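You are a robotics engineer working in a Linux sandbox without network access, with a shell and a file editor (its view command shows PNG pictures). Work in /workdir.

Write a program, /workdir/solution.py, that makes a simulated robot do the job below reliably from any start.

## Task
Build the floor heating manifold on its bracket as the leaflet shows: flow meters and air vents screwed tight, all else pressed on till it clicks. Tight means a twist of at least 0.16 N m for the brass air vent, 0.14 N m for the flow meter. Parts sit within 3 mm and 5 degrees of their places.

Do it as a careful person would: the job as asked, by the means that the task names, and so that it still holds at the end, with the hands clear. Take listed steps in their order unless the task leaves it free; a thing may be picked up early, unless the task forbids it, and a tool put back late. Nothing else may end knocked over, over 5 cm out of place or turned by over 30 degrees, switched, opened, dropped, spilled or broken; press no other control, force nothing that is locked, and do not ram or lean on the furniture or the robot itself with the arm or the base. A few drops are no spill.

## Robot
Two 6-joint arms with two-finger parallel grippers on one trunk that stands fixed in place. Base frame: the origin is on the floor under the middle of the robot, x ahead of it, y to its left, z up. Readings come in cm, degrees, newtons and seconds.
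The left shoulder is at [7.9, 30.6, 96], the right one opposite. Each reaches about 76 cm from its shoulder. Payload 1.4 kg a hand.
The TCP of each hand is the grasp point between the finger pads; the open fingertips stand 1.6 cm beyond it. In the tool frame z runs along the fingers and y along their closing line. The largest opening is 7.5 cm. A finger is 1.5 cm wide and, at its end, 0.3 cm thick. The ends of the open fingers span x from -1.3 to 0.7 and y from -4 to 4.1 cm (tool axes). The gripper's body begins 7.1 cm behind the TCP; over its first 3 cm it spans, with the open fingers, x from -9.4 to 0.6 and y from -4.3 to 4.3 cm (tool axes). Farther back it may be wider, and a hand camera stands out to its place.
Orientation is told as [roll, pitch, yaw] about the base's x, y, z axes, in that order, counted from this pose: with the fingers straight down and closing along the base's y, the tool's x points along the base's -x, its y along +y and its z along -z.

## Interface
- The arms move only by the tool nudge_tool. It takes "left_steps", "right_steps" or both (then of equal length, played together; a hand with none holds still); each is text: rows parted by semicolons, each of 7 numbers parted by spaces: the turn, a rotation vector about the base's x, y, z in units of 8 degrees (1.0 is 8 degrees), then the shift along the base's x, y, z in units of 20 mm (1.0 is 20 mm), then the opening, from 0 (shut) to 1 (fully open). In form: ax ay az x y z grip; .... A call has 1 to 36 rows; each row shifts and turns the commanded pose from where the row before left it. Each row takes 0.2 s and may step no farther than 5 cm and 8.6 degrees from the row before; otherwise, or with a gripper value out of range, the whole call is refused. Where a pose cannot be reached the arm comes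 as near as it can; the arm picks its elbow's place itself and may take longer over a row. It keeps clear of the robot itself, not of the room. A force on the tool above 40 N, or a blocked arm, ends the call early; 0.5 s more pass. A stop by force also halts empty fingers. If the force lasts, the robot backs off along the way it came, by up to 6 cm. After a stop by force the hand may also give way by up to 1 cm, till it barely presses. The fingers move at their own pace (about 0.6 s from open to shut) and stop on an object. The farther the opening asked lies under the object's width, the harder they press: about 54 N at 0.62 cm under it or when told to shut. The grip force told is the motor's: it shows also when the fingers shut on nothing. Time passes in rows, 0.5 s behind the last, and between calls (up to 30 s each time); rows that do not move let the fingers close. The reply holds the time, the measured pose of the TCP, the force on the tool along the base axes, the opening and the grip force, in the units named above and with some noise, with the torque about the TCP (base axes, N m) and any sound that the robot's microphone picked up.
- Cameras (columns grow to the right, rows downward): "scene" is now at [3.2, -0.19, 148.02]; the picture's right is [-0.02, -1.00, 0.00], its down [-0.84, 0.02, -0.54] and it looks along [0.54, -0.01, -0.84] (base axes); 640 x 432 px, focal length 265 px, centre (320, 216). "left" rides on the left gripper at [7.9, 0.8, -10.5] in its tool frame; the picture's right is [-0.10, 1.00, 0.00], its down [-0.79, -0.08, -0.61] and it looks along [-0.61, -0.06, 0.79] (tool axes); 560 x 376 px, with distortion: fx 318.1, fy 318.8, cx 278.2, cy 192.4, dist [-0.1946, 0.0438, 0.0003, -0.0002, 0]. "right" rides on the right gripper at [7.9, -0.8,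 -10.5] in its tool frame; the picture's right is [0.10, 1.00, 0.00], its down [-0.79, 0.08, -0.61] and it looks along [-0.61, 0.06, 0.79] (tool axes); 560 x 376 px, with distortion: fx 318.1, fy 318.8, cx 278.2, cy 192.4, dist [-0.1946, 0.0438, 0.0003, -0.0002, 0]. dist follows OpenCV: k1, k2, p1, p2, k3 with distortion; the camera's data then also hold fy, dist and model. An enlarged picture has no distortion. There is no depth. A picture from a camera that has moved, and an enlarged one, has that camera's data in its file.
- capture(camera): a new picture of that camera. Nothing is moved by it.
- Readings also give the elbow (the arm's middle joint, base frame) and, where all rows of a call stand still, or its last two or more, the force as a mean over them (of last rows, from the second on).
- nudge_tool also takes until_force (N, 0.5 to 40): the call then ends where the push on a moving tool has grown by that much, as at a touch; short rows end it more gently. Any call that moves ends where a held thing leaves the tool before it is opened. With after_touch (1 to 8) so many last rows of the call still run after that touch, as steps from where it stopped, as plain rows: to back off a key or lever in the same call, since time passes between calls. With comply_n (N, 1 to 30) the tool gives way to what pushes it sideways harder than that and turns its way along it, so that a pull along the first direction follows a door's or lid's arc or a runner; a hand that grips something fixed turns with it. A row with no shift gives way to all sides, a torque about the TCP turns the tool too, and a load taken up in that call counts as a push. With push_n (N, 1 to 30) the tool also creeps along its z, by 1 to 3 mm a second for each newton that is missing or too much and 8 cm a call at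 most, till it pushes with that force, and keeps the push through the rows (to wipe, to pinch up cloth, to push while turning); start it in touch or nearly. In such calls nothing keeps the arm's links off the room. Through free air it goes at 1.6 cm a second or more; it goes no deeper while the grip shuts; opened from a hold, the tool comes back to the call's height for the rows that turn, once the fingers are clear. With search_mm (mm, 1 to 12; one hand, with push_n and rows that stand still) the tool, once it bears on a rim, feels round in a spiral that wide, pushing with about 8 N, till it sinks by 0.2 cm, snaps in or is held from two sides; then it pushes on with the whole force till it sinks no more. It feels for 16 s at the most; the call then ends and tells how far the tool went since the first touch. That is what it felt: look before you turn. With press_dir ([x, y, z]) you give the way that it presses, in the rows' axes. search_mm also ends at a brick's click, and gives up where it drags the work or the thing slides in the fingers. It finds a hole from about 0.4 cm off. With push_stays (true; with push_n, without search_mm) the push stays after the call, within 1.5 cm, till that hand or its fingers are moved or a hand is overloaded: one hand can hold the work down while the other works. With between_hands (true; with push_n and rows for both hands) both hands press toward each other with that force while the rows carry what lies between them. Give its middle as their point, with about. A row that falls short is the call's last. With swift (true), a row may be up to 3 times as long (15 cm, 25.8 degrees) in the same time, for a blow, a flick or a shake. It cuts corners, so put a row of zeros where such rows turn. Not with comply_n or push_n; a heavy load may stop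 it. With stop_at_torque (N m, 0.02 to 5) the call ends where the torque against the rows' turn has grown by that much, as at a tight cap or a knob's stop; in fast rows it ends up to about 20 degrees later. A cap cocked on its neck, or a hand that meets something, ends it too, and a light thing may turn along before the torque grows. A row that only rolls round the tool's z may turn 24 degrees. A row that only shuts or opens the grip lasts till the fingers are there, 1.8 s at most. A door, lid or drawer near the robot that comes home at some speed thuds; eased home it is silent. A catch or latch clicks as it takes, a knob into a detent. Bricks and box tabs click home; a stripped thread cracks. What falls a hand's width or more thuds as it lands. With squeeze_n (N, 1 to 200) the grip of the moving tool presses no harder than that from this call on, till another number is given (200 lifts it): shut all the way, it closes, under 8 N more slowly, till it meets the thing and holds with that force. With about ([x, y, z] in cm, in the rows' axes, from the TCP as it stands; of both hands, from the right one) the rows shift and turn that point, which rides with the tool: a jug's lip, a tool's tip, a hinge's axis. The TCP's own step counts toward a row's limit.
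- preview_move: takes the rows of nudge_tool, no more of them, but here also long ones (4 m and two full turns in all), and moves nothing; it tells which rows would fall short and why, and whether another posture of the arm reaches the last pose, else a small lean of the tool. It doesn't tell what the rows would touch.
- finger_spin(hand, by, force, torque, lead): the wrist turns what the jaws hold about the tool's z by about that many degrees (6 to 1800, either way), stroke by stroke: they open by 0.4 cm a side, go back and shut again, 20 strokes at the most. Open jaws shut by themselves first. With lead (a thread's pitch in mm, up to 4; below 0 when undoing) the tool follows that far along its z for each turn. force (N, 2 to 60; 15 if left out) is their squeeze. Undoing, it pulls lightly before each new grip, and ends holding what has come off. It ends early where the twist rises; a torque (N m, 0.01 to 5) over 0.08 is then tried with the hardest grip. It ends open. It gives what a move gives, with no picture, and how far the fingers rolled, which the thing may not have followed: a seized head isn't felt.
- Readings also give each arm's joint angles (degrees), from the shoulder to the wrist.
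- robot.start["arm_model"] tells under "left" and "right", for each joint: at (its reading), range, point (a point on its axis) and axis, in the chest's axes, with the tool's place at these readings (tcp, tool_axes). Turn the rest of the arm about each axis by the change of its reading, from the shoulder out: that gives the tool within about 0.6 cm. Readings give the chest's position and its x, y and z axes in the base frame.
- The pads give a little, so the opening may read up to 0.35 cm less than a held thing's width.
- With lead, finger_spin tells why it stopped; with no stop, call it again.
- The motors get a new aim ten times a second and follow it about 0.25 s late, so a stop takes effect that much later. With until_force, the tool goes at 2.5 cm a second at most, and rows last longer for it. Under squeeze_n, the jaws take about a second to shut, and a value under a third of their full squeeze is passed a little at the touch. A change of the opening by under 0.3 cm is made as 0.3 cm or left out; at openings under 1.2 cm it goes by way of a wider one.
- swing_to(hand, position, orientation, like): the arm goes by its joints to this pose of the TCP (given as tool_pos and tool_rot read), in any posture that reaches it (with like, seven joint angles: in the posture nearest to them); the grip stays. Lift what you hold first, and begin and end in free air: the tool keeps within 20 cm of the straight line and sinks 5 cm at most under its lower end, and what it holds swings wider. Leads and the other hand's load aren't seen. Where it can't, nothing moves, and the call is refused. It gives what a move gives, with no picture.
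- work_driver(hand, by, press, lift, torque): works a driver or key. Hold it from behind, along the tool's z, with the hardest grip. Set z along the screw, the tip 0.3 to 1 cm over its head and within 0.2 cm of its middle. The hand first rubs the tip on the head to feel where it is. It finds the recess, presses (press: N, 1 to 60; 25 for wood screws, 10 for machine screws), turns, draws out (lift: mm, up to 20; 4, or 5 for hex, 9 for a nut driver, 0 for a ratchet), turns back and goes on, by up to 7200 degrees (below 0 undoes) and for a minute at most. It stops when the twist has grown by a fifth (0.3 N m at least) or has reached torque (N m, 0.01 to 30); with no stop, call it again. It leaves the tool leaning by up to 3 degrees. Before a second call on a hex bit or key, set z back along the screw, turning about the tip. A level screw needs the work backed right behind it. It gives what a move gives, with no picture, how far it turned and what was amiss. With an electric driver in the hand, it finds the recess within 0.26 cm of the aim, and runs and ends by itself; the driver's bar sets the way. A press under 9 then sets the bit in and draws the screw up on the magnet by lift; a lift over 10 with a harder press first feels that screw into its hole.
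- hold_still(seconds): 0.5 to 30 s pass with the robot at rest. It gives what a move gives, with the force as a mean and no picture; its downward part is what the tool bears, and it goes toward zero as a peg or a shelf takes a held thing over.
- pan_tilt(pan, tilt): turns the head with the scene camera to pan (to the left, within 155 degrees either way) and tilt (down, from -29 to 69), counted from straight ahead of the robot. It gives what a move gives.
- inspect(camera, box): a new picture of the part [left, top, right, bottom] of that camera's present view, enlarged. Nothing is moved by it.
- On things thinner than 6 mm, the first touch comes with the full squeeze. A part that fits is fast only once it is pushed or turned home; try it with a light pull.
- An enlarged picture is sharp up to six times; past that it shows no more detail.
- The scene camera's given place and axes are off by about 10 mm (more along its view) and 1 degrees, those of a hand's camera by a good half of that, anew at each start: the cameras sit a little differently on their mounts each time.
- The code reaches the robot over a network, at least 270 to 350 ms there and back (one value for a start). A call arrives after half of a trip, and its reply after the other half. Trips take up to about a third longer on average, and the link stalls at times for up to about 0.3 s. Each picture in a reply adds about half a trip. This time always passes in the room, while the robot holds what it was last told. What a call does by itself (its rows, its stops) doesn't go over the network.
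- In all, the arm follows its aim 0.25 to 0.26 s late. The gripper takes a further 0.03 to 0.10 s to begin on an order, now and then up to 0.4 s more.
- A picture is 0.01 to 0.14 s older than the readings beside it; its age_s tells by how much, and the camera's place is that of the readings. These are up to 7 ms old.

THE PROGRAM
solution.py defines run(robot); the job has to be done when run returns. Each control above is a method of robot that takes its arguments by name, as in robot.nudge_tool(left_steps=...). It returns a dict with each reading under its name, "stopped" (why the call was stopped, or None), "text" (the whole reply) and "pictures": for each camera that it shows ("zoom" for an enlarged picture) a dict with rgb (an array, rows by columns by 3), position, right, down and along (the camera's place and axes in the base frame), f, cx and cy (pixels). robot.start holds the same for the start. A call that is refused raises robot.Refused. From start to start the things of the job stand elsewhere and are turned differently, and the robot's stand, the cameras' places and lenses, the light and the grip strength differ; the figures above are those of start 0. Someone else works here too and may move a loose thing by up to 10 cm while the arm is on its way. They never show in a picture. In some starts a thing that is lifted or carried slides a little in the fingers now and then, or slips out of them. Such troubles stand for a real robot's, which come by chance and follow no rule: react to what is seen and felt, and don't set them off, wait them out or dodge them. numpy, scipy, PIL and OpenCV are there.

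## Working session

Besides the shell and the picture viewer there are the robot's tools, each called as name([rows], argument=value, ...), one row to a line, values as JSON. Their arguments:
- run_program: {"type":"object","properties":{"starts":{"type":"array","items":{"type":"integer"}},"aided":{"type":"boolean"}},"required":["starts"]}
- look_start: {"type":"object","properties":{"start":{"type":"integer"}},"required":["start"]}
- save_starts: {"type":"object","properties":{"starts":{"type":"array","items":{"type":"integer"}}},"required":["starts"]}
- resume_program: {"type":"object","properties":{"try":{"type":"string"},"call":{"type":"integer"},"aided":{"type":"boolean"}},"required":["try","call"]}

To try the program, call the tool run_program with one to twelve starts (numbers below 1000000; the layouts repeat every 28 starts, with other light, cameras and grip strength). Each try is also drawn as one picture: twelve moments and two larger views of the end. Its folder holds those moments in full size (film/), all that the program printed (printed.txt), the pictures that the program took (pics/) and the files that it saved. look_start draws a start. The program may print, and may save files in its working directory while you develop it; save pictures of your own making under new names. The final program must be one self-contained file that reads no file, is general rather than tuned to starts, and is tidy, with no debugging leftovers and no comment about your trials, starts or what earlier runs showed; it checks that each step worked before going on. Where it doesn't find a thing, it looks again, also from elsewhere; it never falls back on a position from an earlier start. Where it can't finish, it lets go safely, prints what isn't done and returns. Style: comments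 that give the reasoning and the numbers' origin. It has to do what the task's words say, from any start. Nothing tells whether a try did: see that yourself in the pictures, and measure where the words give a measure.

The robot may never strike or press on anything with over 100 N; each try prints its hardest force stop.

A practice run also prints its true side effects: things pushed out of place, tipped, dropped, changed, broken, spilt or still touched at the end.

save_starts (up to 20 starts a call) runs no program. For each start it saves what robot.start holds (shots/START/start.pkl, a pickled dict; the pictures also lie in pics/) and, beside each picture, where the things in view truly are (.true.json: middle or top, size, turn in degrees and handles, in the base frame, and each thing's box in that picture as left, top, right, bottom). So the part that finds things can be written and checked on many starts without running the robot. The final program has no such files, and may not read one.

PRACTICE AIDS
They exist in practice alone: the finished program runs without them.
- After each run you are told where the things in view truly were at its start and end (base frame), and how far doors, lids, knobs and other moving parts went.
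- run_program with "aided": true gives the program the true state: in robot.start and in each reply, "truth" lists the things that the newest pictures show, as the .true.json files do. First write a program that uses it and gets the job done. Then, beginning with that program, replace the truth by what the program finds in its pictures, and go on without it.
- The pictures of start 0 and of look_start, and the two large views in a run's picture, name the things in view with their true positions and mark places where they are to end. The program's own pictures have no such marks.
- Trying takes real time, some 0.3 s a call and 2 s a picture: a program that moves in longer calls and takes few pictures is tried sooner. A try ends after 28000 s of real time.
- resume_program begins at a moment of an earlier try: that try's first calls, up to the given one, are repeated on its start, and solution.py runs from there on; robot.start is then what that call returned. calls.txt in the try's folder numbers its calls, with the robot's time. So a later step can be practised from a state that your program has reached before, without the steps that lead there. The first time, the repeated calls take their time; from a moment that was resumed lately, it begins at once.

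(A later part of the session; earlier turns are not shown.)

```bash
cd /workdir; cat src/10_shape.py src/25_models.py
```

```text
# ---------------------------------------------------------------- shapes: visible edges and solid bodies

class Shape:
    """Edges and coloured spots to look for in pictures, and convex solids that hide them and block the hand."""

    def __init__(self):
        self.lines, self.rings, self.cones, self.rods = [], [], [], []
        self.solids, self.corners, self.spots = [], [], {}
        self.slab = 0                           # so many of its first solids are slabs on which other things may lie

    def solid(self, corners):
        corners = np.asarray(corners, float)
        self.corners.append(corners)
        self.solids.append(np.unique(ConvexHull(corners).equations.round(7), axis=0))

    def outline(self, corners, closed=True):
        corners = np.asarray(corners, float)
        ends = np.roll(corners, -1, axis=0)
        self.lines += list(zip(corners, ends))[:len(corners) - (not closed)]

    def box(self, xs, ys, zs, edges='top sides bottom'):
        level = [[(xs[i], ys[j], z) for i, j in ((0, 0), (0, 1), (1, 1), (1, 0))] for z in zs]
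        self.solid(level[0] + level[1])
        if 'bottom' in edges:
            self.outline(level[0])
        if 'top' in edges:
            self.outline(level[1])
        if 'sides' in edges:
            self.lines += [(np.array(a, float), np.array(b, float)) for a, b in zip(*level)]

    def beam(self, size, radius, ys):
        """A square beam along y that stands on z = 0, with its long edges rounded."""
        inner, section = size / 2 - radius, []
        for quarter, (x, z) in enumerate(((1, 1), (-1, 1), (-1, -1), (1, -1))):
            self.rods.append((x * inner, size / 2 + z * inner, radius, ys))
            section += [(x * inner + radius * np.cos(a), size / 2 + z * inner + radius * np.sin(a))
                        for a in (quarter + np.arange(4) / 3) * np.pi / 2]
        self.solid([(x, y, z) for x, z in section for y in ys])

    def ring(self, radius, z, at=(0, 0), faces=None):
        """A circular edge. If it is rounded, give the (outward, upward) normals of its two faces: it then shows
        only where one of them is turned away."""
        self.rings.append((at[0], at[1], z, radius, faces))

    def paint(self, colour, point, normal=UP):
        self.spots.setdefault(colour, []).append(np.r_[point, normal])

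    def paint_round(self, colour, radius, z, normal, at=(0, 0)):
        """Spots all round; normal is given as (outward, upward)."""
        for a in np.arange(12) * np.pi / 6:
            out = np.array([np.cos(a), np.sin(a), 0])
            self.paint(colour, np.r_[at, z] + radius * out, normal[0] * out + normal[1] * UP)

    def lathe(self, profile, at=(0, 0), rings=None, rounded=()):
        """A turned body from (radius, z) pairs; rings names the pairs that show as edges (all if None)."""
        turn = np.arange(20) * np.pi / 10
        out = np.c_[np.cos(turn), np.sin(turn)]
        normals = unit(np.diff([(0, profile[0][1]), *profile, (0, profile[-1][1])], axis=0)[:, ::-1] * [1, -1])
        for i, (r, z) in enumerate(profile):
            if rings is None or i in rings or i in rounded:
                self.ring(r, z, at, normals[i:i + 2] if i in rounded else None)
        for (r0, z0), (r1, z1) in zip(profile, profile[1:]):
            if z1 > z0:
                self.cones.append((at[0], at[1], z0, r0, z1, r1))
                self.solid([(*(at + r * way), z) for r, z in ((r0, z0), (r1, z1)) for way in out])
                if r0 != r1:                    # upright planes round a chamfer keep distance() true beside it
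                    self.solids[-1] = np.vstack([self.solids[-1], np.c_[out, 0 * turn, -out @ at - max(r0, r1)]])

    def edges(self, eye, step):
        """Points along all edges as seen from eye, with their tangents and the number of their curve."""
        lines, curves = list(self.lines), []
        for x, y, z0, r0, z1, r1 in self.cones:
            slope = (r1 - r0) / (z1 - z0)
            cosine = (r0 + slope * (eye[2] - z0)) / max(np.hypot(eye[0] - x, eye[1] - y), 1e-6)
            if abs(cosine) < 1 and z1 - z0 > 0.25:
                for side in (-1, 1):
                    a = np.arctan2(eye[1] - y, eye[0] - x) + side * np.arccos(cosine)
                    lines.append([np.array([x + r * np.cos(a), y + r * np.sin(a), z])
                                  for r, z in ((r0, z0), (r1, z1))])
        for (x, z, r, ys), side in product(self.rods, (-1, 1)):
            a = np.arctan2(eye[2] - z, eye[0] - x) + side * np.arccos(r / max(np.hypot(eye[0] - x, eye[2] - z), r))
            lines.append([np.array([x + r * np.cos(a), y, z + r * np.sin(a)]) for y in ys])
        for a, b in lines:
            n = max(2, int(norm(b - a) / step))
            share = (np.arange(n)[:, None] + 0.5) / n
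            curves.append((a + share * (b - a), np.tile(unit(b - a), (n, 1))))
        for x, y, z, r, faces in self.rings:
            n = max(10, int(2 * np.pi * r / step))
            a = np.arctan2(y - eye[1], x - eye[0]) + (np.arange(n) + 0.5) * 2 * np.pi / n
            if faces is not None:
                outward = (eye[0] - x) * np.cos(a) + (eye[1] - y) * np.sin(a) - r
                a = a[np.prod([out * outward + up * (eye[2] - z) for out, up in faces], axis=0) < 0]
            curves.append((np.c_[x + r * np.cos(a), y + r * np.sin(a), 0 * a + z], np.c_[-np.sin(a), np.cos(a), 0 * a]))
        return (np.vstack([c[0] for c in curves]), np.vstack([c[1] for c in curves]),
                np.concatenate([np.full(len(c[0]), i) for i, c in enumerate(curves)]))

    def hides(self, points, eye, grow=-0.02):
        """Which points lie behind a solid, seen from eye (all in this shape's frame)."""
        hidden = np.zeros(len(points), bool)
        rays = eye - points
        lengths = np.einsum('ij,ij->i', rays, rays)
        for planes, corners in zip(self.solids, self.corners):
            middle = corners.mean(0)
            share = np.clip(np.einsum('ij,ij->i', middle - points, rays) / lengths, 0, 1)
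            reach = np.linalg.norm(corners - middle, axis=1).max() + 2 * abs(grow)
            near = ~hidden & (np.linalg.norm(points + share[:, None] * rays - middle, axis=1) < reach)
            if near.any():
                outside = points[near] @ planes[:, :3].T + planes[:, 3] - grow
                rate = rays[near] @ planes[:, :3].T
                cut = -outside / np.where(np.abs(rate) < 1e-9, 1e-9, rate)
                enter = np.where(rate <= -1e-9, cut, 0).max(1)
                leave = np.where(rate > -1e-9, cut, 1).min(1)
                hidden[near] = leave > enter
        return hidden

    @cache
    def bounds(self):
        points = np.vstack(self.corners)
        return points.min(0), points.max(0)

    def middle(self, T=np.eye(4)):
        return carry(T, np.mean(self.bounds(), axis=0))

    def size(self):
        return np.ptp(self.bounds(), axis=0).max()

    def large(self):
        return self.size() > 10

    def colour(self):
        return next(iter(self.spots))

    def heart(self):
        """The middle of its main colour."""
        return np.mean(self.spots[self.colour()], axis=0)[:3]

    @cache
    def hull(self):
        """Points on the solids, a centimetre or less apart along their outer edges."""
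        points = np.vstack(self.corners)
        outer = points[ConvexHull(points).vertices]
        if not self.large():
            return outer
        return np.vstack([np.linspace(p, p * [1, 0, 1], 16) for p in outer] + [points[::3]])

    def distance(self, points):
        """About how far each point lies outside the solids (negative within)."""
        return np.min([(points @ planes[:, :3].T + planes[:, 3]).max(1) for planes in self.solids], axis=0)



# ---------------------------------------------------------------- the kit and the hands, measured from enlarged pictures

TABLE = 74.0                                    # the table's top
REACH = (25.0, -75.0), (77.0, 75.0)             # the corners of the area on it that the arms can work in
BOARD = 1.2                                     # the thickness of the bracket's board
BLOCK = 2.2                                     # the height of the drilled block with the small parts
RIBS = 2.6                                      # the height of the rest on which the bars are delivered
RAILS = {'blue': (0.0, 0.0, 4.5), 'red': (10.0, 0.0, 8.5)}      # each rail's middle, on the bracket
PORTS = (5.5, 0.0, -5.5)                        # the three circuits along a bar, from the left
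POCKET, VENT_PORT = 11.8, -11.8                 # the thermometer's and the vent's places along a bar
BODY = 3.2                                      # a bar's body is this square


def bracket_shape():
    """Origin on the table under the blue rail's middle, x toward the red rail."""
    shape = Shape()
    shape.box((-4.5, 14.5), (-16, 16), (0, BOARD), 'top')
    shape.slab = 1
    for x in (-3, 13):
        for y in (-14.5, 14.5):
            shape.ring(0.38, BOARD, (x, y))
    for colour, (x, _, z) in RAILS.items():
        shape.box((x - 2, x + 2), (-9.4, 9.4), (z - 0.36, z), 'top bottom')
        for y in PORTS:
            shape.ring(1.04, z, (x, y))
        for ys in ((7.8, 9.4), (-7.8, -9.4)):
            shape.box((x - 1.96, x + 1.96), ys, (BOARD, z - 0.36), 'sides bottom')
            for side in (-1, 1):
                clip = [[(x + side * a, y, z + b) for a, b in ((1.67, 0), (1.67, 1.7), (1.93, 2.2), (2.05, 2.2), (2.05, 0))]
                        for y in ys]
                shape.solid(clip[0] + clip[1])
                shape.paint(colour, (x + side * 1.86 - 0.2, np.mean(ys), z + 1.2), (-1, 0, 0))
                for face in clip:
                    shape.outline(face, closed=False)
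                for i in (0, 3, 4):
                    shape.outline([clip[0][i], clip[1][i]], closed=False)
    return shape


def bar_shape(colour):
    """Origin under the body's middle, y toward the big nut."""
    shape, half = Shape(), BODY / 2
    shape.beam(BODY, 0.5, (-13.5, 13.5))
    for y in (-9.0, -8.2, 8.2, 9.0):
        shape.outline([(-half + 0.5, y, BODY), (half - 0.5, y, BODY)], closed=False)
        for x in (-half, half):
            shape.outline([(x, y, 0.5), (x, y, BODY - 0.5)], closed=False)
    for y, across, roll in product((-8.6, 8.6), (-0.8, 0.8), range(0, 360, 90)):
        shape.paint(colour, rot([0, roll, 0]) @ [across, y, half] + half * UP, rot([0, roll, 0]) @ UP)
    for y in PORTS + (VENT_PORT,):
        shape.paint_round('brass', 1.0, BODY + (1.6 if colour == 'blue' and y in PORTS else 0.9), (0, 1), (0, y))
    shape.paint_round('brass', 0.82, BODY + 1.3, (1, 0), (0, POCKET))
    for y in PORTS:
        shape.paint_round('brass', 0.92, -0.9, (1, 0), (0, y))
    for y, across, roll in product((14.5, 15.0, 15.5), (-0.4, 0.4), range(30, 360, 60)):
        shape.paint('brass', rot([0, roll, 0]) @ [across, y, 1.52] + half * UP, rot([0, roll, 0]) @ UP)
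    for y in (VENT_PORT,) + (PORTS if colour == 'red' else ()):
        shape.lathe([(1.28, BODY), (1.28, BODY + 0.82), (1.2, BODY + 0.9)], (0, y))
        shape.ring(0.9, BODY + 0.9, (0, y))
    for y in PORTS if colour == 'blue' else ():
        shape.lathe([(1.65, BODY + 0.25), (1.65, BODY + 0.45), (1.33, BODY + 0.45), (1.33, BODY + 1.45), (1.21, BODY + 1.6)],
                    (0, y), rings=(3, 4))
    for y in PORTS:
        shape.lathe([(0.75, -1.8), (0.91, -1.63), (0.91, 0)], (0, y), rings=(1,))
    shape.lathe([(0.81, BODY), (0.81, BODY + 2.1)], (0, POCKET))
    shape.ring(0.5, BODY + 2.1, (0, POCKET))
    nut = [[(1.75 * np.sin(a), y, half + 1.75 * np.cos(a)) for a in np.arange(6) * np.pi / 3] for y in (13.9, 16.15)]
    shape.solid(nut[0] + nut[1])
    for face in nut:
        shape.outline(face)
    for edge in zip(*nut):
        shape.outline(edge, closed=False)
    return shape


def turned_shape(profile, rings, colours, marks=(), rounded=()):
    """A small part from (radius, height above its foot) pairs. Of these, rings show as edges; marks are further
    circles on it. colours holds (colour, radius, height, normal) of bands of spots, its main colour first."""
    shape = Shape()
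    shape.lathe(profile, rings=rings, rounded=rounded)
    for radius, z in marks:
        shape.ring(radius, z)
    for band in colours:
        shape.paint_round(*band)
    return shape


def dial_shape(colour):
    return turned_shape([(0.3, 0), (0.3, 2.0), (1.85, 2.0), (2.0, 2.17), (2.0, 3.12), (1.85, 3.3)], (0,),
                        [(colour, 2.0, 2.6, SIDE), (colour, 1.2, 2.0, UNDER), ('white', 1.3, 3.3, TOP)],
                        [(1.68, 3.3)], rounded=(2, 3, 4, 5))


def slab_shape(length, width, bottom, top):
    shape = Shape()
    shape.box((-length / 2, length / 2), (-width / 2, width / 2), (bottom, top))
    shape.slab = 1
    return shape


def block_shape():
    shape = slab_shape(17.5, 18, 0, BLOCK)
    for x, y in product((-3, 3), (-7.5, -3, 0, 3, 7.5)):
        shape.paint('wood', (x, y, BLOCK))
    return shape


def rest_shape():
    """A board with two ribs, across which the bars lie."""
    shape = slab_shape(15, 22, 0, 0.8)
    for ys in ((8.0, 9.6), (-8.0, -9.6)):
        shape.box((-7.5, 7.5), ys, (0.8, RIBS))
    shape.slab = 3
    return shape


SIDE, TOP, UNDER = (1, 0), (0, 1), (0, -1)
SHAPES = {
    'bracket': bracket_shape(),
    'table': slab_shape(200, 200, -50, 0),
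    'block': block_shape(),
    'rest': rest_shape(),
    'blue bar': bar_shape('blue'),
    'red bar': bar_shape('red'),
    'flow meter': turned_shape(
        [(0.75, 0), (0.75, 0.8), (1.27, 0.8), (1.27, 2.48), (1.18, 2.6), (0.8, 2.6), (0.8, 6.3), (0.68, 6.4)],
        (0, 2, 3, 4, 5, 7), [('black', 1.27, 1.3, SIDE), ('black', 1.27, 2.1, SIDE), ('black', 1.05, 2.6, TOP),
                             ('grey', 0.8, 4.5, SIDE), ('grey', 0.8, 5.7, SIDE), ('brass', 0.35, 0, UNDER)]),
    'air vent': turned_shape(
        [(0.75, 0), (0.75, 0.8), (1.2, 0.8), (1.2, 1.8), (1.62, 1.8), (1.62, 4.8), (1.44, 5.0), (0.37, 5.0), (0.37, 5.8)],
        (0, 4, 5, 6, 7, 8), [('brass', 1.62, 2.3, SIDE), ('brass', 1.62, 3.3, SIDE), ('brass', 1.62, 4.3, SIDE),
                             ('brass', 1.4, 1.8, UNDER), ('brass', 1.1, 5.0, TOP)]),
    'collar': turned_shape([(1.6, 0), (1.6, 1.77)], (0, 1),
                           [('red', 1.6, 0.5, SIDE), ('red', 1.22, 1.8, TOP), ('red', 1.45, 0, UNDER)], [(0.83, 1.8), (1.33, 0)]),
    'valve head': turned_shape(
        [(1.95, 0), (1.95, 1.29), (2.0, 1.29), (2.0, 4.78), (1.8, 4.98), (1.04, 4.98), (1.04, 5.4)], (0, 2, 3, 4, 5, 6),
        [('white', 2.0, 2.0, SIDE), ('white', 2.0, 3.2, SIDE), ('white', 2.0, 4.4, SIDE), ('white', 1.5, 5.0, TOP),
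         ('blue', 0.6, 5.4, TOP)], [(1.42, 0)]),
    'blue thermometer': dial_shape('blue'),
    'red thermometer': dial_shape('red'),
}


@cache
def finger_shape(width):
    """Both fingers in the tool's frame at this opening, with the edges that the hand's camera sees."""
    shape = Shape()
    for side in (-1, 1):
        def at(points):
            return [(x, side * (width / 2 + y), z) for x, y, z in points]
        shape.outline(at([(0.58, 0.223, 1.45), (0.58, 0.7, -1.19), (0.607, 2.24, -4.95)]), closed=False)
        shape.outline(at([(0.607, 2.26, -5.25), (0.607, 2.26, -6.2)]), closed=False)
        shape.outline(at([(-0.69, 0, 1.45), (-2.05, 0.03, 0), (-4.11, 0.17, -2.3)]), closed=False)
        shape.outline(at([(0.48, 0.02, 1.6), (0.48, 0.18, 1.6)]), closed=False)
        tip = [(0.5, 0, 1.6), (0.5, 0.2, 1.6), (-0.55, 0, 1.6), (-0.55, 0.2, 1.6)]
        middle = [(0.55, 0, -1.19), (0.55, 0.66, -1.19), (-3.1, 0.1, -1.19), (-3.1, 0.3, -1.19)]
        root = [(0.55, 0, -4.95), (0.55, 2.2, -4.95), (-8.0, 0.3, -4.6), (-8.0, 1.0, -4.6)]
        end = [(x, y, -7.1) for x in (0.55, -9.4) for y in (0, 2.2)]
        for a, b in ((tip, middle), (middle, root), (root, end)):
            shape.solid(at(a + b))
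    return shape


def camera_mount(side):
    """The hand camera's pose in the tool's frame, as the robot's description gives it."""
    s = 1 if side == 'left' else -1
    axes = np.array([[-0.10 * s, 0.995, 0], [-0.787, -0.079 * s, -0.612], [-0.609, -0.061 * s, 0.791]]).T
    return pose([7.93, 0.8 * s, -10.5], Rotation.from_matrix(axes).as_matrix())
```

```bash
cd /workdir; cat src/20_view.py src/28_find.py
```

```text
# ---------------------------------------------------------------- pictures, and fitting shapes to them

class View:
    """One picture with its lens; read is the camera's pose as the robot tells it."""

    def __init__(self, picture):
        self.rgb = np.asarray(picture['rgb'])
        self.height, self.width = self.rgb.shape[:2]
        axes = np.array([picture['right'], picture['down'], picture['along']], float).T
        self.read = pose(picture['position'], Rotation.from_matrix(axes).as_matrix())
        self.focal = np.array([picture['f'], picture.get('fy', picture['f'])], float)
        # The told centre counts from the picture's corner, pixel indices from the first pixel's middle.
        self.centre = np.array([picture['cx'], picture['cy']], float) - 0.5
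        self.dist = np.array(picture['dist'], float) if 'dist' in picture else None
        self.smooth = cv2.GaussianBlur(self.rgb.astype(np.float32), (0, 0), 0.8)

    def project(self, points):
        """Pixels of points given in the camera's frame."""
        xy = points[..., :2] / np.maximum(points[..., 2:], 0.1)
        if self.dist is not None:
            k1, k2, p1, p2, k3 = self.dist
            x, y = xy[..., 0], xy[..., 1]
            r2 = x * x + y * y
            k = 1 + r2 * (k1 + r2 * (k2 + r2 * k3))
            xy = np.stack([x * k + 2 * p1 * x * y + p2 * (r2 + 2 * x * x),
                           y * k + p1 * (r2 + 2 * y * y) + 2 * p2 * x * y], -1)
        return xy * self.focal + self.centre

    def rays(self, pixels):
        """Directions in the camera's frame through these pixels."""
        xy = (np.asarray(pixels, float).reshape(-1, 2) - self.centre) / self.focal
        if self.dist is not None:
            xy = cv2.undistortPoints(xy[:, None], np.eye(3), self.dist)[:, 0]
        return np.c_[xy, np.ones(len(xy))]

    def box_round(self, point, width):
        """The part of the picture that is about so many cm wide round a point in the camera's frame."""
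        whole = np.array([self.width, self.height])
        size = whole * min(width * self.focal[0] / point[2] / self.width, 1)
        corner = np.clip(self.project(point) - size / 2, 0, whole - size)
        return [int(v) for v in (*corner, *(corner + size))]

    def grain(self, blur):
        """At each pixel the direction of the edge there (cosine and sine of twice its angle), faded where weak."""
        image = cv2.GaussianBlur(self.smooth, (0, 0), blur)
        level = image.mean(2, keepdims=True) + 25
        gx, gy = (cv2.Sobel(image, cv2.CV_32F, *d, scale=0.125) / level for d in ((1, 0), (0, 1)))
        power = (gx * gx + gy * gy).sum(2) + (0.06 / blur) ** 2
        return np.dstack([(gx * gx - gy * gy).sum(2) / power, 2 * (gx * gy).sum(2) / power]).astype(np.float32)

    def inside(self, pixels, margin=2):
        return np.all((pixels > margin) & (pixels < np.array([self.width, self.height]) - 1 - margin), axis=-1)

    def sample(self, image, pixels):
        pixels = np.asarray(pixels, np.float32)
        return cv2.remap(image, pixels[..., 0], pixels[..., 1], cv2.INTER_LINEAR,
                         borderMode=cv2.BORDER_REPLICATE)


class Trace:
    """The edge points of one shape that a view can see."""

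    def __init__(self, view, shape, in_camera, covers=(), spacing=4.0):
        """in_camera is the shape's pose in the camera's frame; covers holds (shape, such a pose, margin)."""
        self.view = view
        eye = inv(in_camera)[:3, 3]
        middle = np.vstack(shape.corners).mean(0)
        points, tangents, curve = shape.edges(eye, spacing * norm(eye - middle) / view.focal[0])
        seen = carry(in_camera, points)
        keep = (seen[:, 2] > 2) & view.inside(view.project(seen), 3)
        keep[keep] = ~shape.hides(points[keep], eye)
        for cover, cover_pose, margin in covers:
            back = inv(cover_pose)
            keep[keep] = ~cover.hides(carry(back, seen[keep]), back[:3, 3], margin)
        self.points, self.tangents, self.curve = points[keep], tangents[keep], curve[keep]
        # Where edges crowd together, as on circles seen from the side, they share one vote.
        pixels = self.pixels(in_camera)
        self.votes = 1 / cKDTree(pixels).query_ball_point(pixels, 0.7 * spacing, return_length=True)
        if len(self) and not shape.large():
            # So do those of one direction: else long rims would outvote the short flanks that tell a part's distance.
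            normals = self.normals(in_camera)
            votes = self.votes / ((normals @ normals.T) ** 4 @ self.votes)
            self.votes = votes * self.votes.sum() / votes.sum()

    def __len__(self):
        return len(self.points)

    def pixels(self, in_camera):
        return self.view.project(carry(in_camera, self.points))

    def normals(self, in_camera):
        along = self.view.project(carry(in_camera, self.points + 0.01 * self.tangents)) - self.pixels(in_camera)
        return unit(along[:, ::-1] * [1, -1] + 1e-12)

    def snap(self, in_camera, reach):
        """For each point the nearest clear edge across its curve: pixel, normal and a weight from 0 to 1."""
        pixels, normals = self.pixels(in_camera), self.normals(in_camera)
        offsets = np.arange(-reach - 1.5, reach + 1.6, 0.5)
        across = pixels[:, None] + offsets[None, :, None] * normals[:, None]
        along = normals[:, None, ::-1] * [1, -1]
        colour = sum(self.view.sample(self.view.smooth, across + s * along) for s in (-1.3, 0, 1.3)) / 3
        # Neighbours on one curve share their evidence, which lifts faint edges out of the grain.
        shared = colour.copy()
        close = (np.diff(self.curve) == 0) & (np.linalg.norm(np.diff(pixels, axis=0), axis=1) < 8)
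        both = np.r_[False, close] & np.r_[close, False]
        shared[both] = (np.roll(colour, 1, 0)[both] + 2 * colour[both] + np.roll(colour, -1, 0)[both]) / 4
        # Contrast relative to brightness, so that dark and bright edges count alike.
        slope = (shared[:, 2:] - shared[:, :-2]) / (shared[:, 1:-1].mean(2, keepdims=True) + 25)
        strength = np.linalg.norm(slope, axis=2)
        offsets = offsets[2:-2]
        left, middle, right = strength[:, :-2], strength[:, 1:-1], strength[:, 2:]
        merit = np.where((middle >= left) & (middle > right), middle / (middle + 0.08), 0)
        best = np.argmax(merit * np.exp(-0.7 * (offsets / reach) ** 2), axis=1)
        rows = np.arange(len(best))
        a, b, c = left[rows, best], middle[rows, best], right[rows, best]
        shift = offsets[best] + 0.5 * np.clip(0.5 * (a - c) / np.minimum(a - 2 * b + c, -1e-9), -0.5, 0.5)
        weight = np.where(merit[rows, best] > 0, b * b / (b * b + 0.035 ** 2), 0)
        return pixels + shift[:, None] * normals, normals, weight


class Sight:
    """A shape expected in a view; place(x) gives its pose in the camera's frame for the unknowns x."""

    def __init__(self, view, shape, place, covers=()):
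        self.view, self.shape, self.place, self.covers = view, shape, place, covers

    def trace(self, x, spacing=4.0):
        covers = self.covers(x) if callable(self.covers) else self.covers
        return Trace(self.view, self.shape, self.place(x), covers, spacing)

    def slopes(self, trace, x, sigma):
        """The trace's pixels, and how they move for one sigma of each unknown."""
        pixels = trace.pixels(self.place(x))
        moved = [trace.pixels(self.place(x + 1e-3 * step)) for step in np.diag(sigma)]
        return pixels, (np.stack(moved, -1) - pixels[..., None]) / 1e-3


class Fit:
    """The unknowns x (zero give or take sigma) that lay the sights' edges on those of the pictures."""

    def __init__(self, sights, sigma, search=True):
        self.sights, self.sigma = sights, np.asarray(sigma, float)
        starts, reach = self.search() if search else ([np.zeros(len(sigma))], 5.0)
        tried = [self.refine(x, [reach, 0.7 * reach, 0.5 * reach]) for x in starts] if len(starts) > 1 else []
        x = max(tried, key=lambda t: t[1] - 0.004 * norm(t[0] / self.sigma) ** 2)[0] if tried else starts[0]
        reaches = [r for r in (reach, 0.7 * reach) if r > 4 and not tried] + [4, 3, 2.5, 2, 2]
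        self.x, self.support, self.count, self.cov = self.refine(x, reaches)

    def search(self, span=2.6, budget=40000):
        """Scores a grid over the prior, finest where the edges move most; gives its best distinct peaks."""
        zero = np.zeros(len(self.sigma))
        traces = [(sight, sight.trace(zero)) for sight in self.sights]
        thin = max(1, sum(trace.votes.sum() for _, trace in traces) / 160)
        terms = []
        for sight, trace in traces:
            if len(trace):
                pixels, slopes = sight.slopes(trace, zero, self.sigma)
                some = np.unique(np.cumsum(trace.votes) // thin, return_index=True)[1]
                terms.append((sight.view, pixels[some], slopes[some], trace.normals(sight.place(zero))[some]))
        if not terms:
            return [zero], 5.0
        across = np.vstack([np.einsum('ni,nik->nk', normals, slopes) for _, _, slopes, normals in terms])
        power, axes = np.linalg.eigh(across.T @ across / len(across))
        swing, pitch = np.sqrt(np.maximum(power, 1e-9)), 1.5
        while np.prod(2 * np.floor(span * swing / pitch + 0.5) + 1) > budget:
            pitch *= 1.1
        ticks = [np.arange(-n, n + 1) * pitch / s for s, n in zip(swing, np.floor(span * swing / pitch + 0.5))]
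        grid = np.stack(np.meshgrid(*ticks, indexing='ij'), -1).reshape(-1, len(swing))
        grid = grid[np.linalg.norm(grid, axis=1) < span + 1.0]
        units = (grid @ axes.T).astype(np.float32)
        score = np.zeros(len(grid))
        for view, pixels, slopes, normals in terms:
            field = view.grain(max(1.0, 0.8 * pitch))
            nx, ny = normals.T
            along = np.c_[nx * nx - ny * ny, 2 * nx * ny].astype(np.float32).ravel()
            for i in range(0, len(grid), 8000):
                at = (units[i:i + 8000] @ slopes.reshape(-1, len(swing)).T.astype(np.float32)
                      + pixels.ravel().astype(np.float32)).reshape(-1, len(pixels), 2)
                score[i:i + 8000] += cv2.remap(field, at, None, cv2.INTER_NEAREST).reshape(len(at), -1) @ along
        score = score / len(across) - 0.003 * (grid ** 2).sum(1)
        starts, best = [], score.max()
        while len(starts) < 4 and score.max() >= best - 0.3 * abs(best):
            k = np.argmax(score)
            starts.append(units[k] * self.sigma)
            score[np.linalg.norm((grid - grid[k]) * swing, axis=1) < 2.2 * pitch] = -np.inf
        return starts, max(5.0, 2.2 * pitch)

    def refine(self, x, reaches):
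        """Gauss-Newton on snapped edges; also gives the share of the edges found, their number and x's covariance."""
        x = np.array(x, float)
        for turn, reach in enumerate(reaches):
            if turn % 3 == 0:
                traces = [(sight, sight.trace(x)) for sight in self.sights]
            rows, misses, weights, votes, noise = [np.zeros((0, len(x)))], [[]], [[]], [[]], [[]]
            for sight, trace in traces:
                if len(trace):
                    in_camera = sight.place(x)
                    found, normals, weight = trace.snap(in_camera, reach)
                    pixels, slopes = sight.slopes(trace, x, self.sigma)
                    rows.append(np.einsum('ni,nik->nk', normals, slopes))
                    misses.append(np.einsum('ni,ni->n', normals, found - pixels))
                    weights.append(weight * trace.votes)
                    votes.append(trace.votes)
                    # The models are good to about 0.3 mm, which is more pixels the closer the view.
                    noise.append(np.hypot(0.8, 0.03 * sight.view.focal[0] / carry(in_camera, trace.points)[:, 2]))
            rows, misses, weights, votes, noise = np.vstack(rows), *map(np.concatenate, (misses, weights, votes, noise))
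            step = np.zeros(len(x))
            for _ in range(3):
                trust = weights / (1 + ((misses - rows @ step) / (0.5 * reach)) ** 2) ** 2 / noise ** 2
                information = rows.T @ (rows * trust[:, None]) + np.eye(len(x))
                step = np.linalg.solve(information, rows.T @ (trust * misses) - x / self.sigma)
            x = x + step * self.sigma
        hits = weights * np.exp(-0.5 * ((misses - rows @ step) / np.maximum(1.0, 0.4 * noise)) ** 2)
        return x, hits.sum() / max(votes.sum(), 1), len(hits), np.linalg.inv(information) * np.outer(self.sigma, self.sigma)



# ---------------------------------------------------------------- finding things by their colours and edges

def colour_maps(view, cast):
    """How much each pixel looks like each colour, from 0 to 1. cast is what neutral grey looks like to the camera."""
    def above(value, softness):
        return 1 / (1 + np.exp(np.clip(-value / softness, -30, 30)))

    logs = np.log((view.smooth + 4) / (cast / cast.mean()).astype(np.float32))
    red, green, blue = logs.transpose(2, 0, 1)
    chroma, light = logs.max(2) - logs.min(2), logs.max(2)
    around = cv2.medianBlur(np.clip(40 * light, 0, 255).astype(np.uint8), 91) / np.float32(40)
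    bright = light - np.median(light)
    # In these logarithms the table is greener, and wood yellower, than white or grey parts by about 0.1.
    neutral = above(0.3 - chroma, 0.05) * above(blue - green + 0.04, 0.025)
    yellow = above(green - blue - 0.5, 0.08) + above(green - blue - 0.15, 0.04) * above(bright - 0.55, 0.06)    # or glare
    return {'red': above(red - np.maximum(green, blue) - 0.5, 0.08),
            'blue': above(blue - red - 0.6, 0.07) * above(blue - green - 0.25, 0.05),
            'brass': np.minimum(yellow, 1) * above(red - green + 0.08, 0.04) * above(0.5 - red + green, 0.06),
            'green': above(green - red - 0.04, 0.02) * above(green - blue - 0.02, 0.02),
            'wood': above(red - blue - 0.1, 0.05) * above(0.6 - chroma, 0.08),
            'white': np.maximum(neutral * above(bright + 0.35, 0.1), above(0.3 - chroma, 0.05) * above(bright - 0.5, 0.1)),
            'grey': neutral * above(bright + 0.8, 0.1),
            'black': above(around - light - 0.4, 0.15) * above(0.55 - chroma, 0.08) * above(red - green + 0.1, 0.04)}


def refit(view, camera, shape, T, sigma, covers=()):
    """Fits the shape's edges to the picture from pose T on; gives the new pose and the fit."""
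    middle = shape.middle(T)
    fit = Fit([Sight(view, shape, lambda x: inv(camera) @ nudged(T, x, middle), covers)], np.maximum(sigma, 1e-3))
    return nudged(T, fit.x, middle), fit


def attitudes(shape):
    """Rotations for all the ways in which a bar or a turned part may lie, close enough for a fit to start from."""
    if shape.large():
        return [rot([0, 0, yaw]) @ rot([0, roll, 0]) for yaw in range(-30, 151, 4) for roll in range(-135, 136, 45)]
    return [rot([0, 0, yaw]) @ rot([0, lean, 0]) for lean in range(0, 181, 18)
            for yaw in np.linspace(0, 360, max(1, round(20 * np.sin(np.radians(lean)))), endpoint=False)]


def spun(T):
    """A turned part's pose, spun about its axis: x points ahead if it stands upright, and else as far down as can be."""
    yaw, lean = np.degrees(np.arctan2(T[1, 2], T[0, 2])), lean_of(T)
    return pose(T[:3, 3], rot([0, 0, yaw]) @ rot([0, lean, 0]) @ rot([0, 0, -yaw if lean < 20 else 0]))


def centred(shape, R, point):
    """The pose of a shape turned by R, with its heart at this point."""
    return pose(point, R) @ pose(-shape.heart())


def lattice(xs, ys):
    return np.array([(x, y, 0.0) for x, y in product(xs, ys)])


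class Shot:
    """A view with its camera's true pose, and what it shows apart from the things that are known."""

    def __init__(self, view, camera, cast, fingers=()):
        self.view, self.camera, self.to_camera, self.fingers = view, camera, inv(camera), list(fingers)
        self.colours, self.grain = colour_maps(view, cast), view.grain(2.0)
        self.fresh = np.ones((view.height, view.width), np.float32)
        self.explain([])

    def explain(self, things, masked=True):
        """Takes these things as known: they hide what is behind them. If masked, nothing is sought in front of them
        either, but on the slabs."""
        self.covers = [(thing.shape, self.to_camera @ thing.pose, -0.05) for thing in self.fingers + things]
        free = np.ones((self.view.height, self.view.width), np.float32)
        for shape, in_camera, _ in self.covers if masked else ():
            for corners in (carry(in_camera, corners) for corners in shape.corners[shape.slab:]):
                if corners[:, 2].min() > 2:
                    cv2.fillConvexPoly(free, cv2.convexHull(self.view.project(corners).round().astype(np.int32)), 0)
        self.free = cv2.erode(free, np.ones((5, 5)), borderValue=0)
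        return self

    def discount(self, earlier):
        """Nothing new lies where an earlier shot of the same view showed the same, with no thing known there."""
        change = np.abs(np.log((self.view.smooth + 10) / (earlier.view.smooth + 10))).max(2)
        self.fresh = np.maximum(cv2.dilate(np.clip(change / 0.15 - 1, 0, 1), np.ones((5, 5))), 1 - earlier.free)

    def margin(self, point):
        """How many pixels within the picture a point is."""
        pixel = self.view.project(carry(self.to_camera, point))
        return min(*pixel, *([self.view.width, self.view.height] - pixel))

    def bare(self, points):
        """For each point on the table, how much the picture shows the table's own green there."""
        pixels = self.pixels(np.eye(4), points, np.zeros((1, 3)))
        return (self.view.sample(self.colours['green'], pixels) * self.view.sample(self.free, pixels))[0]

    def colour_at(self, points):
        """The middling colour at those of these points that are in sight, if they are enough."""
        seen = carry(self.to_camera, points)
        pixels = self.view.project(seen)[None]
        keep = (self.view.sample(self.free, pixels)[0] > 0.5) & (seen[:, 2] > 2)
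        return np.median(self.view.sample(self.view.smooth, pixels)[0][keep], axis=0) if keep.sum() > 20 else None

    def pixels(self, T, points, shifts):
        seen = carry(self.to_camera @ T, points).astype(np.float32)
        return self.view.project(seen + (shifts @ self.camera[:3, :3]).astype(np.float32)[:, None])

    def mean(self, values, pixels):
        """The mean over those pixels that count; it falls off where these are under half of all."""
        free = self.view.sample(self.free, pixels)
        return (values * free).sum(1) / np.maximum(free.sum(1), 0.5 * free.shape[1])

    def tint(self, shape, T, shifts=np.zeros((1, 3))):
        """How well the picture's colours fit the shape at pose T, for each of these shifts of it."""
        def share(colour, points):
            pixels = self.pixels(T, points, shifts)
            return self.mean(self.view.sample(self.colours[colour], pixels) * self.view.sample(self.fresh, pixels), pixels)

        eye, score = carry(inv(T), self.camera[:3, 3] - shifts.mean(0)), np.ones(len(shifts))
        for colour, spots in shape.spots.items():
            points, normals = np.array(spots)[:, :3], np.array(spots)[:, 3:]
            facing = np.einsum('ij,ij->i', normals, unit(eye - points)) > 0.3
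            facing[facing] = ~shape.hides((points + 0.05 * normals)[facing], eye)
            least = 0.0 if colour == shape.colour() else 0.25       # only the main colour is a must
            score *= least + (1 - least) * share(colour, points[facing]) if facing.any() else 3 * least
        # A small part's main colour must end at its outline, which tells it from larger patches of that colour.
        if not shape.large():
            axes = np.linalg.svd((eye - shape.middle())[None])[2][1:]
            ways = np.array([[np.cos(a), np.sin(a)] for a in np.arange(12) * np.pi / 6]) @ axes
            score *= 1 - share(shape.colour(), shape.hull()[np.argmax(ways @ shape.hull().T, 1)] + 0.6 * ways)
        return np.sqrt(score)

    def outline(self, shape, T, shifts):
        """The same for the picture's edges."""
        amid = self.to_camera @ pose(shifts.mean(0)) @ T
        trace = Trace(self.view, shape, amid, spacing=15 if shape.large() else 7)
        if not len(trace):
            return np.zeros(len(shifts))
        pixels, (nx, ny) = self.pixels(T, trace.points, shifts), trace.normals(amid).T
        along = np.c_[nx * nx - ny * ny, 2 * nx * ny] * (trace.votes / trace.votes.mean())[:, None]
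        return np.maximum(self.mean(np.einsum('ijk,jk->ij', self.view.sample(self.grain, pixels), along), pixels), 0)

    def guesses(self, shape, rests, shifts):
        """The peaks, as (score, pose), of colours and edges over these poses of a shape and these shifts of them."""
        for rest in rests if len(shifts) else ():
            tints = self.tint(shape, rest, shifts)
            some = shifts[tints > 0.3]
            scores = tints[tints > 0.3] * self.outline(shape, rest, some) if len(some) else []
            while max(scores, default=0) > 0.05:
                best = some[np.argmax(scores)]
                yield scores.max(), pose(best) @ rest
                scores[np.linalg.norm(some - best, axis=1) < 2.5] = 0

    def sweep(self, shape, rests):
        """Guesses all over the table, tile by tile, wherever the shape's main colour is near."""
        pitch, tile = (0.5, 40) if shape.large() else (0.3, 15)
        patches = cv2.blur(self.colours[shape.colour()] * self.free * self.fresh, (7, 7)) > 0.5
        far = cv2.distanceTransform((~patches).astype(np.uint8), cv2.DIST_L2, 3)
        reach = np.linalg.norm(np.array(shape.spots[shape.colour()])[:, :3] - shape.heart(), axis=1).mean() + 0.3
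        for x, y in product(*(np.arange(low, high, tile) for low, high in zip(*REACH))):
            shifts = lattice(np.arange(x, x + tile, pitch), np.arange(y, y + tile, pitch))
            hearts = carry(self.to_camera, carry(rests[0], shape.heart()) + shifts)
            pixels = self.view.project(hearts)
            near = self.view.sample(far, pixels[None])[0] * hearts[:, 2] / self.view.focal[0] < reach
            yield from self.guesses(shape, rests, shifts[near & self.view.inside(pixels)])

    def judge(self, shape, T, sigma):
        """Fits a shape from pose T on. Gives how well edges and colours then agree, from 0 to 1, and the pose."""
        T, fit = refit(self.view, self.camera, shape, T, sigma, self.covers)
        return fit.support * self.tint(shape, T)[0], T

    def best(self, shape, guesses, count, sigma, alike=2):
        """Judges so many of the best guesses, with so many directions alike in place; gives (merit, pose), best first."""
        chosen = []
        for _, T in sorted(guesses, key=lambda guess: -guess[0]):
            close = [P for P in chosen if norm(shape.middle(P) - shape.middle(T)) < 2]
            if len(chosen) < count and len(close) < alike and all(P[:3, 2] @ T[:3, 2] < 0.85 for P in close):
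                chosen.append(T)
        return sorted((self.judge(shape, T, sigma) for T in chosen), key=lambda found: -found[0])
```

```bash
cd /workdir; cat devx.py tmp/exp_full.py tmp/exp_inject.py; cat sm.sh sec.sh pk.py lib.py ed.py; ls runs | tail -40
```

```text
import pickle,time,os,sys,json
np.set_printoptions(precision=2,suppress=True,linewidth=200)
NAMES={'red flow bar':'red bar','blue return bar':'blue bar','flow meter':'flow meter','red locking collar':'collar','brass air vent':'air vent','white valve head':'valve head','red thermometer':'red thermometer','blue thermometer':'blue thermometer'}
def said(t): return [l for l in t.split('\n') if l and not l.startswith(('left_','right_','chest','head','time','stops so','hardest press'))]
class Proxy:
    def __init__(s,robot,n=0): s.rb=robot;s.n=n;s.start=robot.start;s.Refused=robot.Refused;s.truth=[];s.t=0
    def __getattr__(s,k):
        if k.startswith('__') or k=='rb': raise AttributeError(k)
        def f(**kw):
            s.n+=1;r=getattr(s.rb,k)(**kw)
            if 'truth' in r and k in('capture','inspect'): s.truth=r['truth']
            s.t=r.get('time',s.t)
            if k=='nudge_tool' and said(r['text']):
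                print('   [%d] SAID'%s.n,said(r['text']))
                if any(w in r['text'] for w in('out of reach','limit at','blocked','leant')): print('[%d 0] state'%s.n,*[(x,r[x]) for x in r if x.startswith([y for y in kw if y.endswith('steps')][0][:4]) and x[-4:] in('gles','_pos','orce')])
            return r
        return f
    def __getstate__(s): return dict(n=s.n,t=s.t,truth=[])
LOG=open('log.txt','a',buffering=1) if os.path.basename(os.getcwd())!='workdir' or __name__!='lib' else None
_print=print
def print(*w,**k): _print(*w,**k,file=LOG)
def say(*w): print(*w);_print(*w)
def _note(self,*w): print('[%d %.0f]'%(self.robot.n,self.robot.t),*[round(float(x),2) if isinstance(x,(float,np.floating)) else x for x in w])
Cell.note=_note
def _ns():
    import types;m=types.ModuleType('devns');m.__dict__.update(globals());sys.modules['devns']=m
    for v in list(globals().values()):
        if isinstance(v,type) and v.__module__ in('<run_path>','devns','__main__'): v.__module__='devns'
class _P(pickle.Pickler):
    def persistent_id(s,o):
        if isinstance(o,np.ndarray) and o.nbytes>100000:
            import hashlib;k='blob_%s.npy'%hashlib.md5(np.ascontiguousarray(o).tobytes()).hexdigest()[:12]
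            if not os.path.exists(k): np.save(k,o.astype(np.float16) if o.dtype==np.float32 else o)
            return k
def save(c,tag):
    for s in getattr(c,'first_shots',None) or (): s.colours=s.grain=s.fresh=s.view.rgb=None
    _ns();_P(open('ck_%s.pkl'%tag,'wb')).dump(c);print('CHECKPOINT',tag,c.robot.n)
def restore(robot,path):
    _ns();u=pickle.Unpickler.__new__(_U);u.__init__(open('/workdir/runs/'+path,'rb'));u.dir=os.path.dirname('/workdir/runs/'+path)
    c=u.load();c.robot.__dict__.update(rb=robot,start=robot.start,Refused=robot.Refused);return c
class _U(pickle.Unpickler):
    def persistent_load(s,k):
        a=np.load(s.dir+'/'+k);return a.astype(np.float32) if a.dtype==np.float16 else a
def show(a,tag):
    r=a.reply;k=a.side;T=a.here()
    print('[%d %.0f]'%(a.robot.n,r['time']),tag,'err',gap(T,a.pose_at(a.goal)),'p',T[:3,3],'F',a.force(),r[k+'_torque'],r[k+'_gripper_width'],r[k+'_finger_force'])
def truth(c,name,near=None):
    ts=[t for t in c.robot.truth if NAMES.get(t['name'])==name]
    if near is not None: ts=sorted(ts,key=lambda t:norm(np.array(t['centre'])-near))[:1]
    print('   TRUTH',name,*['%s yaw %s tilt %s z %s;'%(t['centre'],t['yaw'],t['tilt'],t['foot_top_z']) for t in ts])
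def hzoom(c,arm,P,k=3):
    v=arm.robot.start['pictures'][arm.side] if 0 else None
    p=carry(inv(arm.here()@arm.mount),P);u,w=278+300*p[0]/p[2],192+300*p[1]/p[2];a,b=280/k,188/k
    u=np.clip(u,a,560-a);w=np.clip(w,b,376-b)
    return c.robot.inspect(camera=arm.side,box=[int(u-a),int(w-b),int(u+a),int(w+b)])
def up(T,h): return nudged(T,[0,0,h,0,0,0])
def err(a,goal,tag=''):
    T=a.here();print('[%d %.0f]'%(a.robot.n,a.reply['time']),tag,'off',gap(T,goal),'F',a.force(),a.reply[a.side+'_torque'],a.width(),'bias',a.bias)

LOOKS=[]
_see=Cell.see_hand
def _see_hand(self,arm,view,q,give=0.0):
    r=_see(self,arm,view,q,give)
    LOOKS.append(dict(call=self.robot.n,side=arm.side,q=q,way=arm.way.copy(),aim=arm.aim.copy(),trail=list(getattr(arm,'trail',[]))[-6:],load=arm.load,give=give,seen=r,T=arm.pose_at(q),mount=arm.mount,width=arm.width(),
        held=arm.held and (arm.held.name,arm.hold.copy()),force=arm.force(),things=[(t.name,t.pose.copy(),t.fixed) for t in self.things if t is not arm.held],truth=self.robot.truth))
    return r
Cell.see_hand=_see_hand
_send=Arm.send
def _send2(self,aims,rest=0,**o):
    try: _send(self,aims,rest,**o)
    finally: self.trail=(getattr(self,'trail',[])+[self.joints()])[-8:]
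Arm.send=_send2
def dump(): pickle.dump(LOOKS,open('looks.pkl','wb'))
def tr(c,name,near):
    ts=sorted([t for t in c.robot.truth if NAMES.get(t['name'])==name],key=lambda t:norm(np.array(t['centre'])-near))[:1]
    return ' '.join('%s t%s z%s'%(t['centre'][:2],t['tilt'],t['foot_top_z'][0]) for t in ts)
class Seq:
    def __init__(s,v): s.v=list(v)
    def __truediv__(s,o): return s.v.pop(0)/o
def emulate_drop(c,arm,goal,rng,tumble=None):
    """lets go early in the travel, the hand tipped a little so that the part tumbles"""
    path=c.route(arm,goal);k=min(int(rng.integers(3,9)),len(path)-2);path=path[:k+2]
    tumble=rng.choice([0,15,30,45]) if tumble is None else tumble
    if arm.held.shape.large(): tumble=min(tumble,15)
    ax=unit(np.r_[rng.normal(size=2),0])
    for sgn in (1,-1,0):
        try:
            p2=[arm.within_reach(nudged(lifted(arm.pose_at(q),1.0*abs(sgn)*min(i/k,1)),np.r_[0,0,0,sgn*tumble*ax*min(i/k,1)])) for i,q in enumerate(path)]
            if sgn==0 or all(c.clearance(arm,arm.pose_at(q))>0.3 for q in p2[1:]): break
        except Trouble: pass
    w=min(arm.width()+2,7.5);name=arm.held.name
    aims=[q+arm.bias for q in p2]
    n=0;T=arm.chain.forward(arm.aim);ops=[]
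    for i,a in enumerate(aims):
        st=gap(arm.chain.forward(a),T);T=arm.chain.forward(a);ops+=[0 if i<k-1 else w]*(int(max(norm(st[:3])/4.9,norm(st[3:])/8.5))+1)
    print('EMULATED DROP',name,'from',(arm.pose_at(p2[k])@arm.hold)[:3,3],'tumble',sgn*tumble)
    arm.opening=Seq(ops+[w]*9);arm.goal=p2[-1]
    try: arm.send(aims,rest=3)
    except Trouble as t: print('   (',t,')')
    arm.load=0.0;arm.opening=w
    arm.hand(0,arm.squeeze)
    raise Trouble('%s arm stopped: the held thing left the tool (emulated)'%arm.side)
def run(robot):
    try: go(robot)
    finally: dump()
_do=Job.do_step
def _do_step(self,name,where,seat):
    i=[k for k,s in enumerate(self.steps) if s[2] is seat][0]
    print('=== STEP',i,name,where);t0=self.robot.t
    ok=_do(self,name,where,seat)
    print('DONE' if ok else 'FAILED',i,name,'%.0f s'%(self.robot.t-t0),tr(self,name,seat[:3,3]))
    save(self,str(i));return ok
Job.do_step=_do_step
_prep=Job.prepare
def _prepare(self): _prep(self);save(self,'prep')
Job.prepare=_prepare
def go(robot):
    c=Job(Proxy(robot));left=c.build();say('LEFT',[s[:2] for s in left],'t',c.robot.t)
RNG=[None];ARMED=[False];SEEN=set();RATE=0.3
_travel=Cell.travel
def _travel2(self,arm,goal,rest=3):
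    if ARMED[0] and arm.held:
        ARMED[0]=False;emulate_drop(self,arm,goal,RNG[0],RNG[0].choice([0,15,30]))
    _travel(self,arm,goal,rest)
Cell.travel=_travel2
_survey=Surveyor.survey
def _survey2(self,wanted=None):
    _survey(self,wanted)
    if wanted:
        print('   TRUTH',wanted,[(t['centre'],t['tilt']) for t in self.robot.truth if NAMES.get(t['name'])==wanted],'KNOWN',[(t.middle(),round(lean_of(t.pose))) for t in self.named(wanted) if not t.level],'missing',[n for n in KIT if self.missing(n)])
Surveyor.survey=_survey2
_do2=Job.do_step
def _do_step2(self,name,where,seat):
    if (name,where) not in SEEN: SEEN.add((name,where));ARMED[0]=RNG[0].random()<RATE
    return _do2(self,name,where,seat)
Job.do_step=_do_step2
def go(robot):
    c=Job(Proxy(robot));c.prepare();RNG[0]=np.random.default_rng(int(abs(c.things[-1].pose[0,3])*1000))
    left=c.steps
    for stage in STAGES:
        for name in stage*ROUNDS:
            for step in [s for s in left if s[0]==name]:
                if name=='collar' and any(s[0]=='flow meter' and s[1].split()[0]==step[1].split()[0] for s in left): continue
                if not c.do_step(*step): break
                left=[o for o in left if o is not step]
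        if any('bar' in s[0] for s in left): break
    c.free_hands();say('LEFT',[s[:2] for s in left],'t',c.robot.t)
#!/bin/bash
# sm.sh run  -> troubles and failed steps of all starts of a run
for d in /workdir/runs/$1_start*; do echo "## $(basename $d) $(grep -c ^DONE $d/log.txt) done"; grep -vE '^\[[0-9]+ [0-9]+\]|^CHECK|^DONE|PRESS|TRUTH|^=== |SAID \[.heard|torque grew|^ +\[[01]\., |^LEFT|SAID \[.hardest|SAID.*left the tool' $d/log.txt | uniq -c | sed -E 's/; the commanded pose is now the measured one//; s/^ +1 //' | cut -c1-${2:-170}; done
#!/bin/bash
# sec.sh run_folder step [n] [w] -> printed lines of one step
awk -v k="$2" '/^=== STEP/{p=($3==k)} p' /workdir/runs/$1/log.txt | grep -vE " found |^ +\[0\., [01]\., [01]\., 0\.\],$" | sed -E 's/Grip\(height=([0-9.]+).*/G\1/; s/  +/ /g; s/\[ /[/g' | cut -c1-${4:-140} | head -${3:-80}
"""pk.py run_folder cols scale call... : montage of the pictures taken by these calls (hand pictures turned upright)"""
import sys,glob,re,numpy as np,cv2
from PIL import Image
def picmap(run):
    calls=[int(l.split()[0]) for l in open(f'/workdir/runs/{run}/calls.txt') if re.search(r' (capture|inspect)\b',l)]
    files=[f for f in sorted(glob.glob(f'/workdir/runs/{run}/pics/*.png'),key=lambda f:int(f.split('/')[-1].split('_')[0])) if not f.split('/')[-1].startswith('000')]
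    return dict(zip(calls[-len(files):],files))
if __name__=='__main__':
    run,cols,scale=sys.argv[1],int(sys.argv[2]),float(sys.argv[3]);m=picmap(run);ims=[]
    for a in sys.argv[4:]:
        r=run
        if ':' in a: r,a=a.split(':');m=picmap(r)
        f=m[int(a)];im=np.array(Image.open(f).convert('RGB'))
        if 'left' in f or 'right' in f: im=im[::-1,::-1]
        im=cv2.resize(np.clip(im*1.25,0,255).astype(np.uint8),None,fx=scale,fy=scale,interpolation=cv2.INTER_AREA if scale<1 else cv2.INTER_CUBIC)
        cv2.putText(im,a,(4,16),0,.55,(255,255,0),2);ims.append(im)
    h=max(i.shape[0] for i in ims);w=max(i.shape[1] for i in ims)
    M=np.zeros((h*((len(ims)+cols-1)//cols),w*cols,3),np.uint8)
    for k,i in enumerate(ims): M[k//cols*h:k//cols*h+i.shape[0],k%cols*w:k%cols*w+i.shape[1]]=i
    Image.fromarray(M).save('/workdir/tmp/m.png')
import glob,pickle,time,json,sys
for f in sorted(glob.glob('/workdir/src/[0-8]*.py')): exec(compile(open(f).read(),f,'exec'))
from util import pic,load
cv2.setNumThreads(1)
from PIL import Image
np.set_printoptions(precision=2,suppress=True,linewidth=200)
_c=open('/workdir/cal.py').read();exec(_c[_c.index('def overlay'):])
def pics(folder,kind=''): return sorted(glob.glob(f'/workdir/runs/{folder}/pics/*{kind}.png'))
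def start(st): return pickle.load(open(f'/workdir/shots/{st}/start.pkl','rb'))
from pk import picmap
def ck(run,tag):
    import types
    m=types.ModuleType('devns');m.__dict__.update(globals())
    class Proxy: pass
    m.Proxy=Proxy;sys.modules['devns']=m
    class U(pickle.Unpickler):
        def persistent_load(s,k):
            a=np.load(f'/workdir/runs/{run}/'+k);return a.astype(np.float32) if a.dtype==np.float16 else a
    return U(open(f'/workdir/runs/{run}/ck_{tag}.pkl','rb')).load()
def shot(run,call): return View(load(picmap(run)[call]))
def draw(view,items,scale=2,flip=True):
    """items: (shape, in_camera, covers, colour)"""
    return overlay(view,[(Trace(view,s,T,cv).pixels(T),col) for s,T,cv,col in items],scale,flip=flip)
def sub(path, old, new):
    path='/workdir/src/'+path;s=open(path).read(); assert s.count(old)==1,(path,old,s.count(old)); open(path,'w').write(s.replace(old,new))
def between(path, a, b, new):
    path='/workdir/src/'+path;s=open(path).read(); i=s.index(a); j=s.index(b,i+1) if b else len(s); open(path,'w').write(s[:i]+new+s[j:])
031_start0
031_start1
031_start11
031_start13
031_start15
031_start16
031_start3
031_start6
032_start15
032_start16
032_start2
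032_start4
032_start7
032_start8
033_start10
033_start12
033_start15
033_start16
033_start2
033_start4
033_start5
033_start7
033_start8
033_start9
034_start4
035_start4
036_start2
037_start28
037_start29
037_start31
037_start34
037_start36
037_start39
037_start41
037_start42
037_start44
037_start45
038_start42
039_start42
040_start34
```

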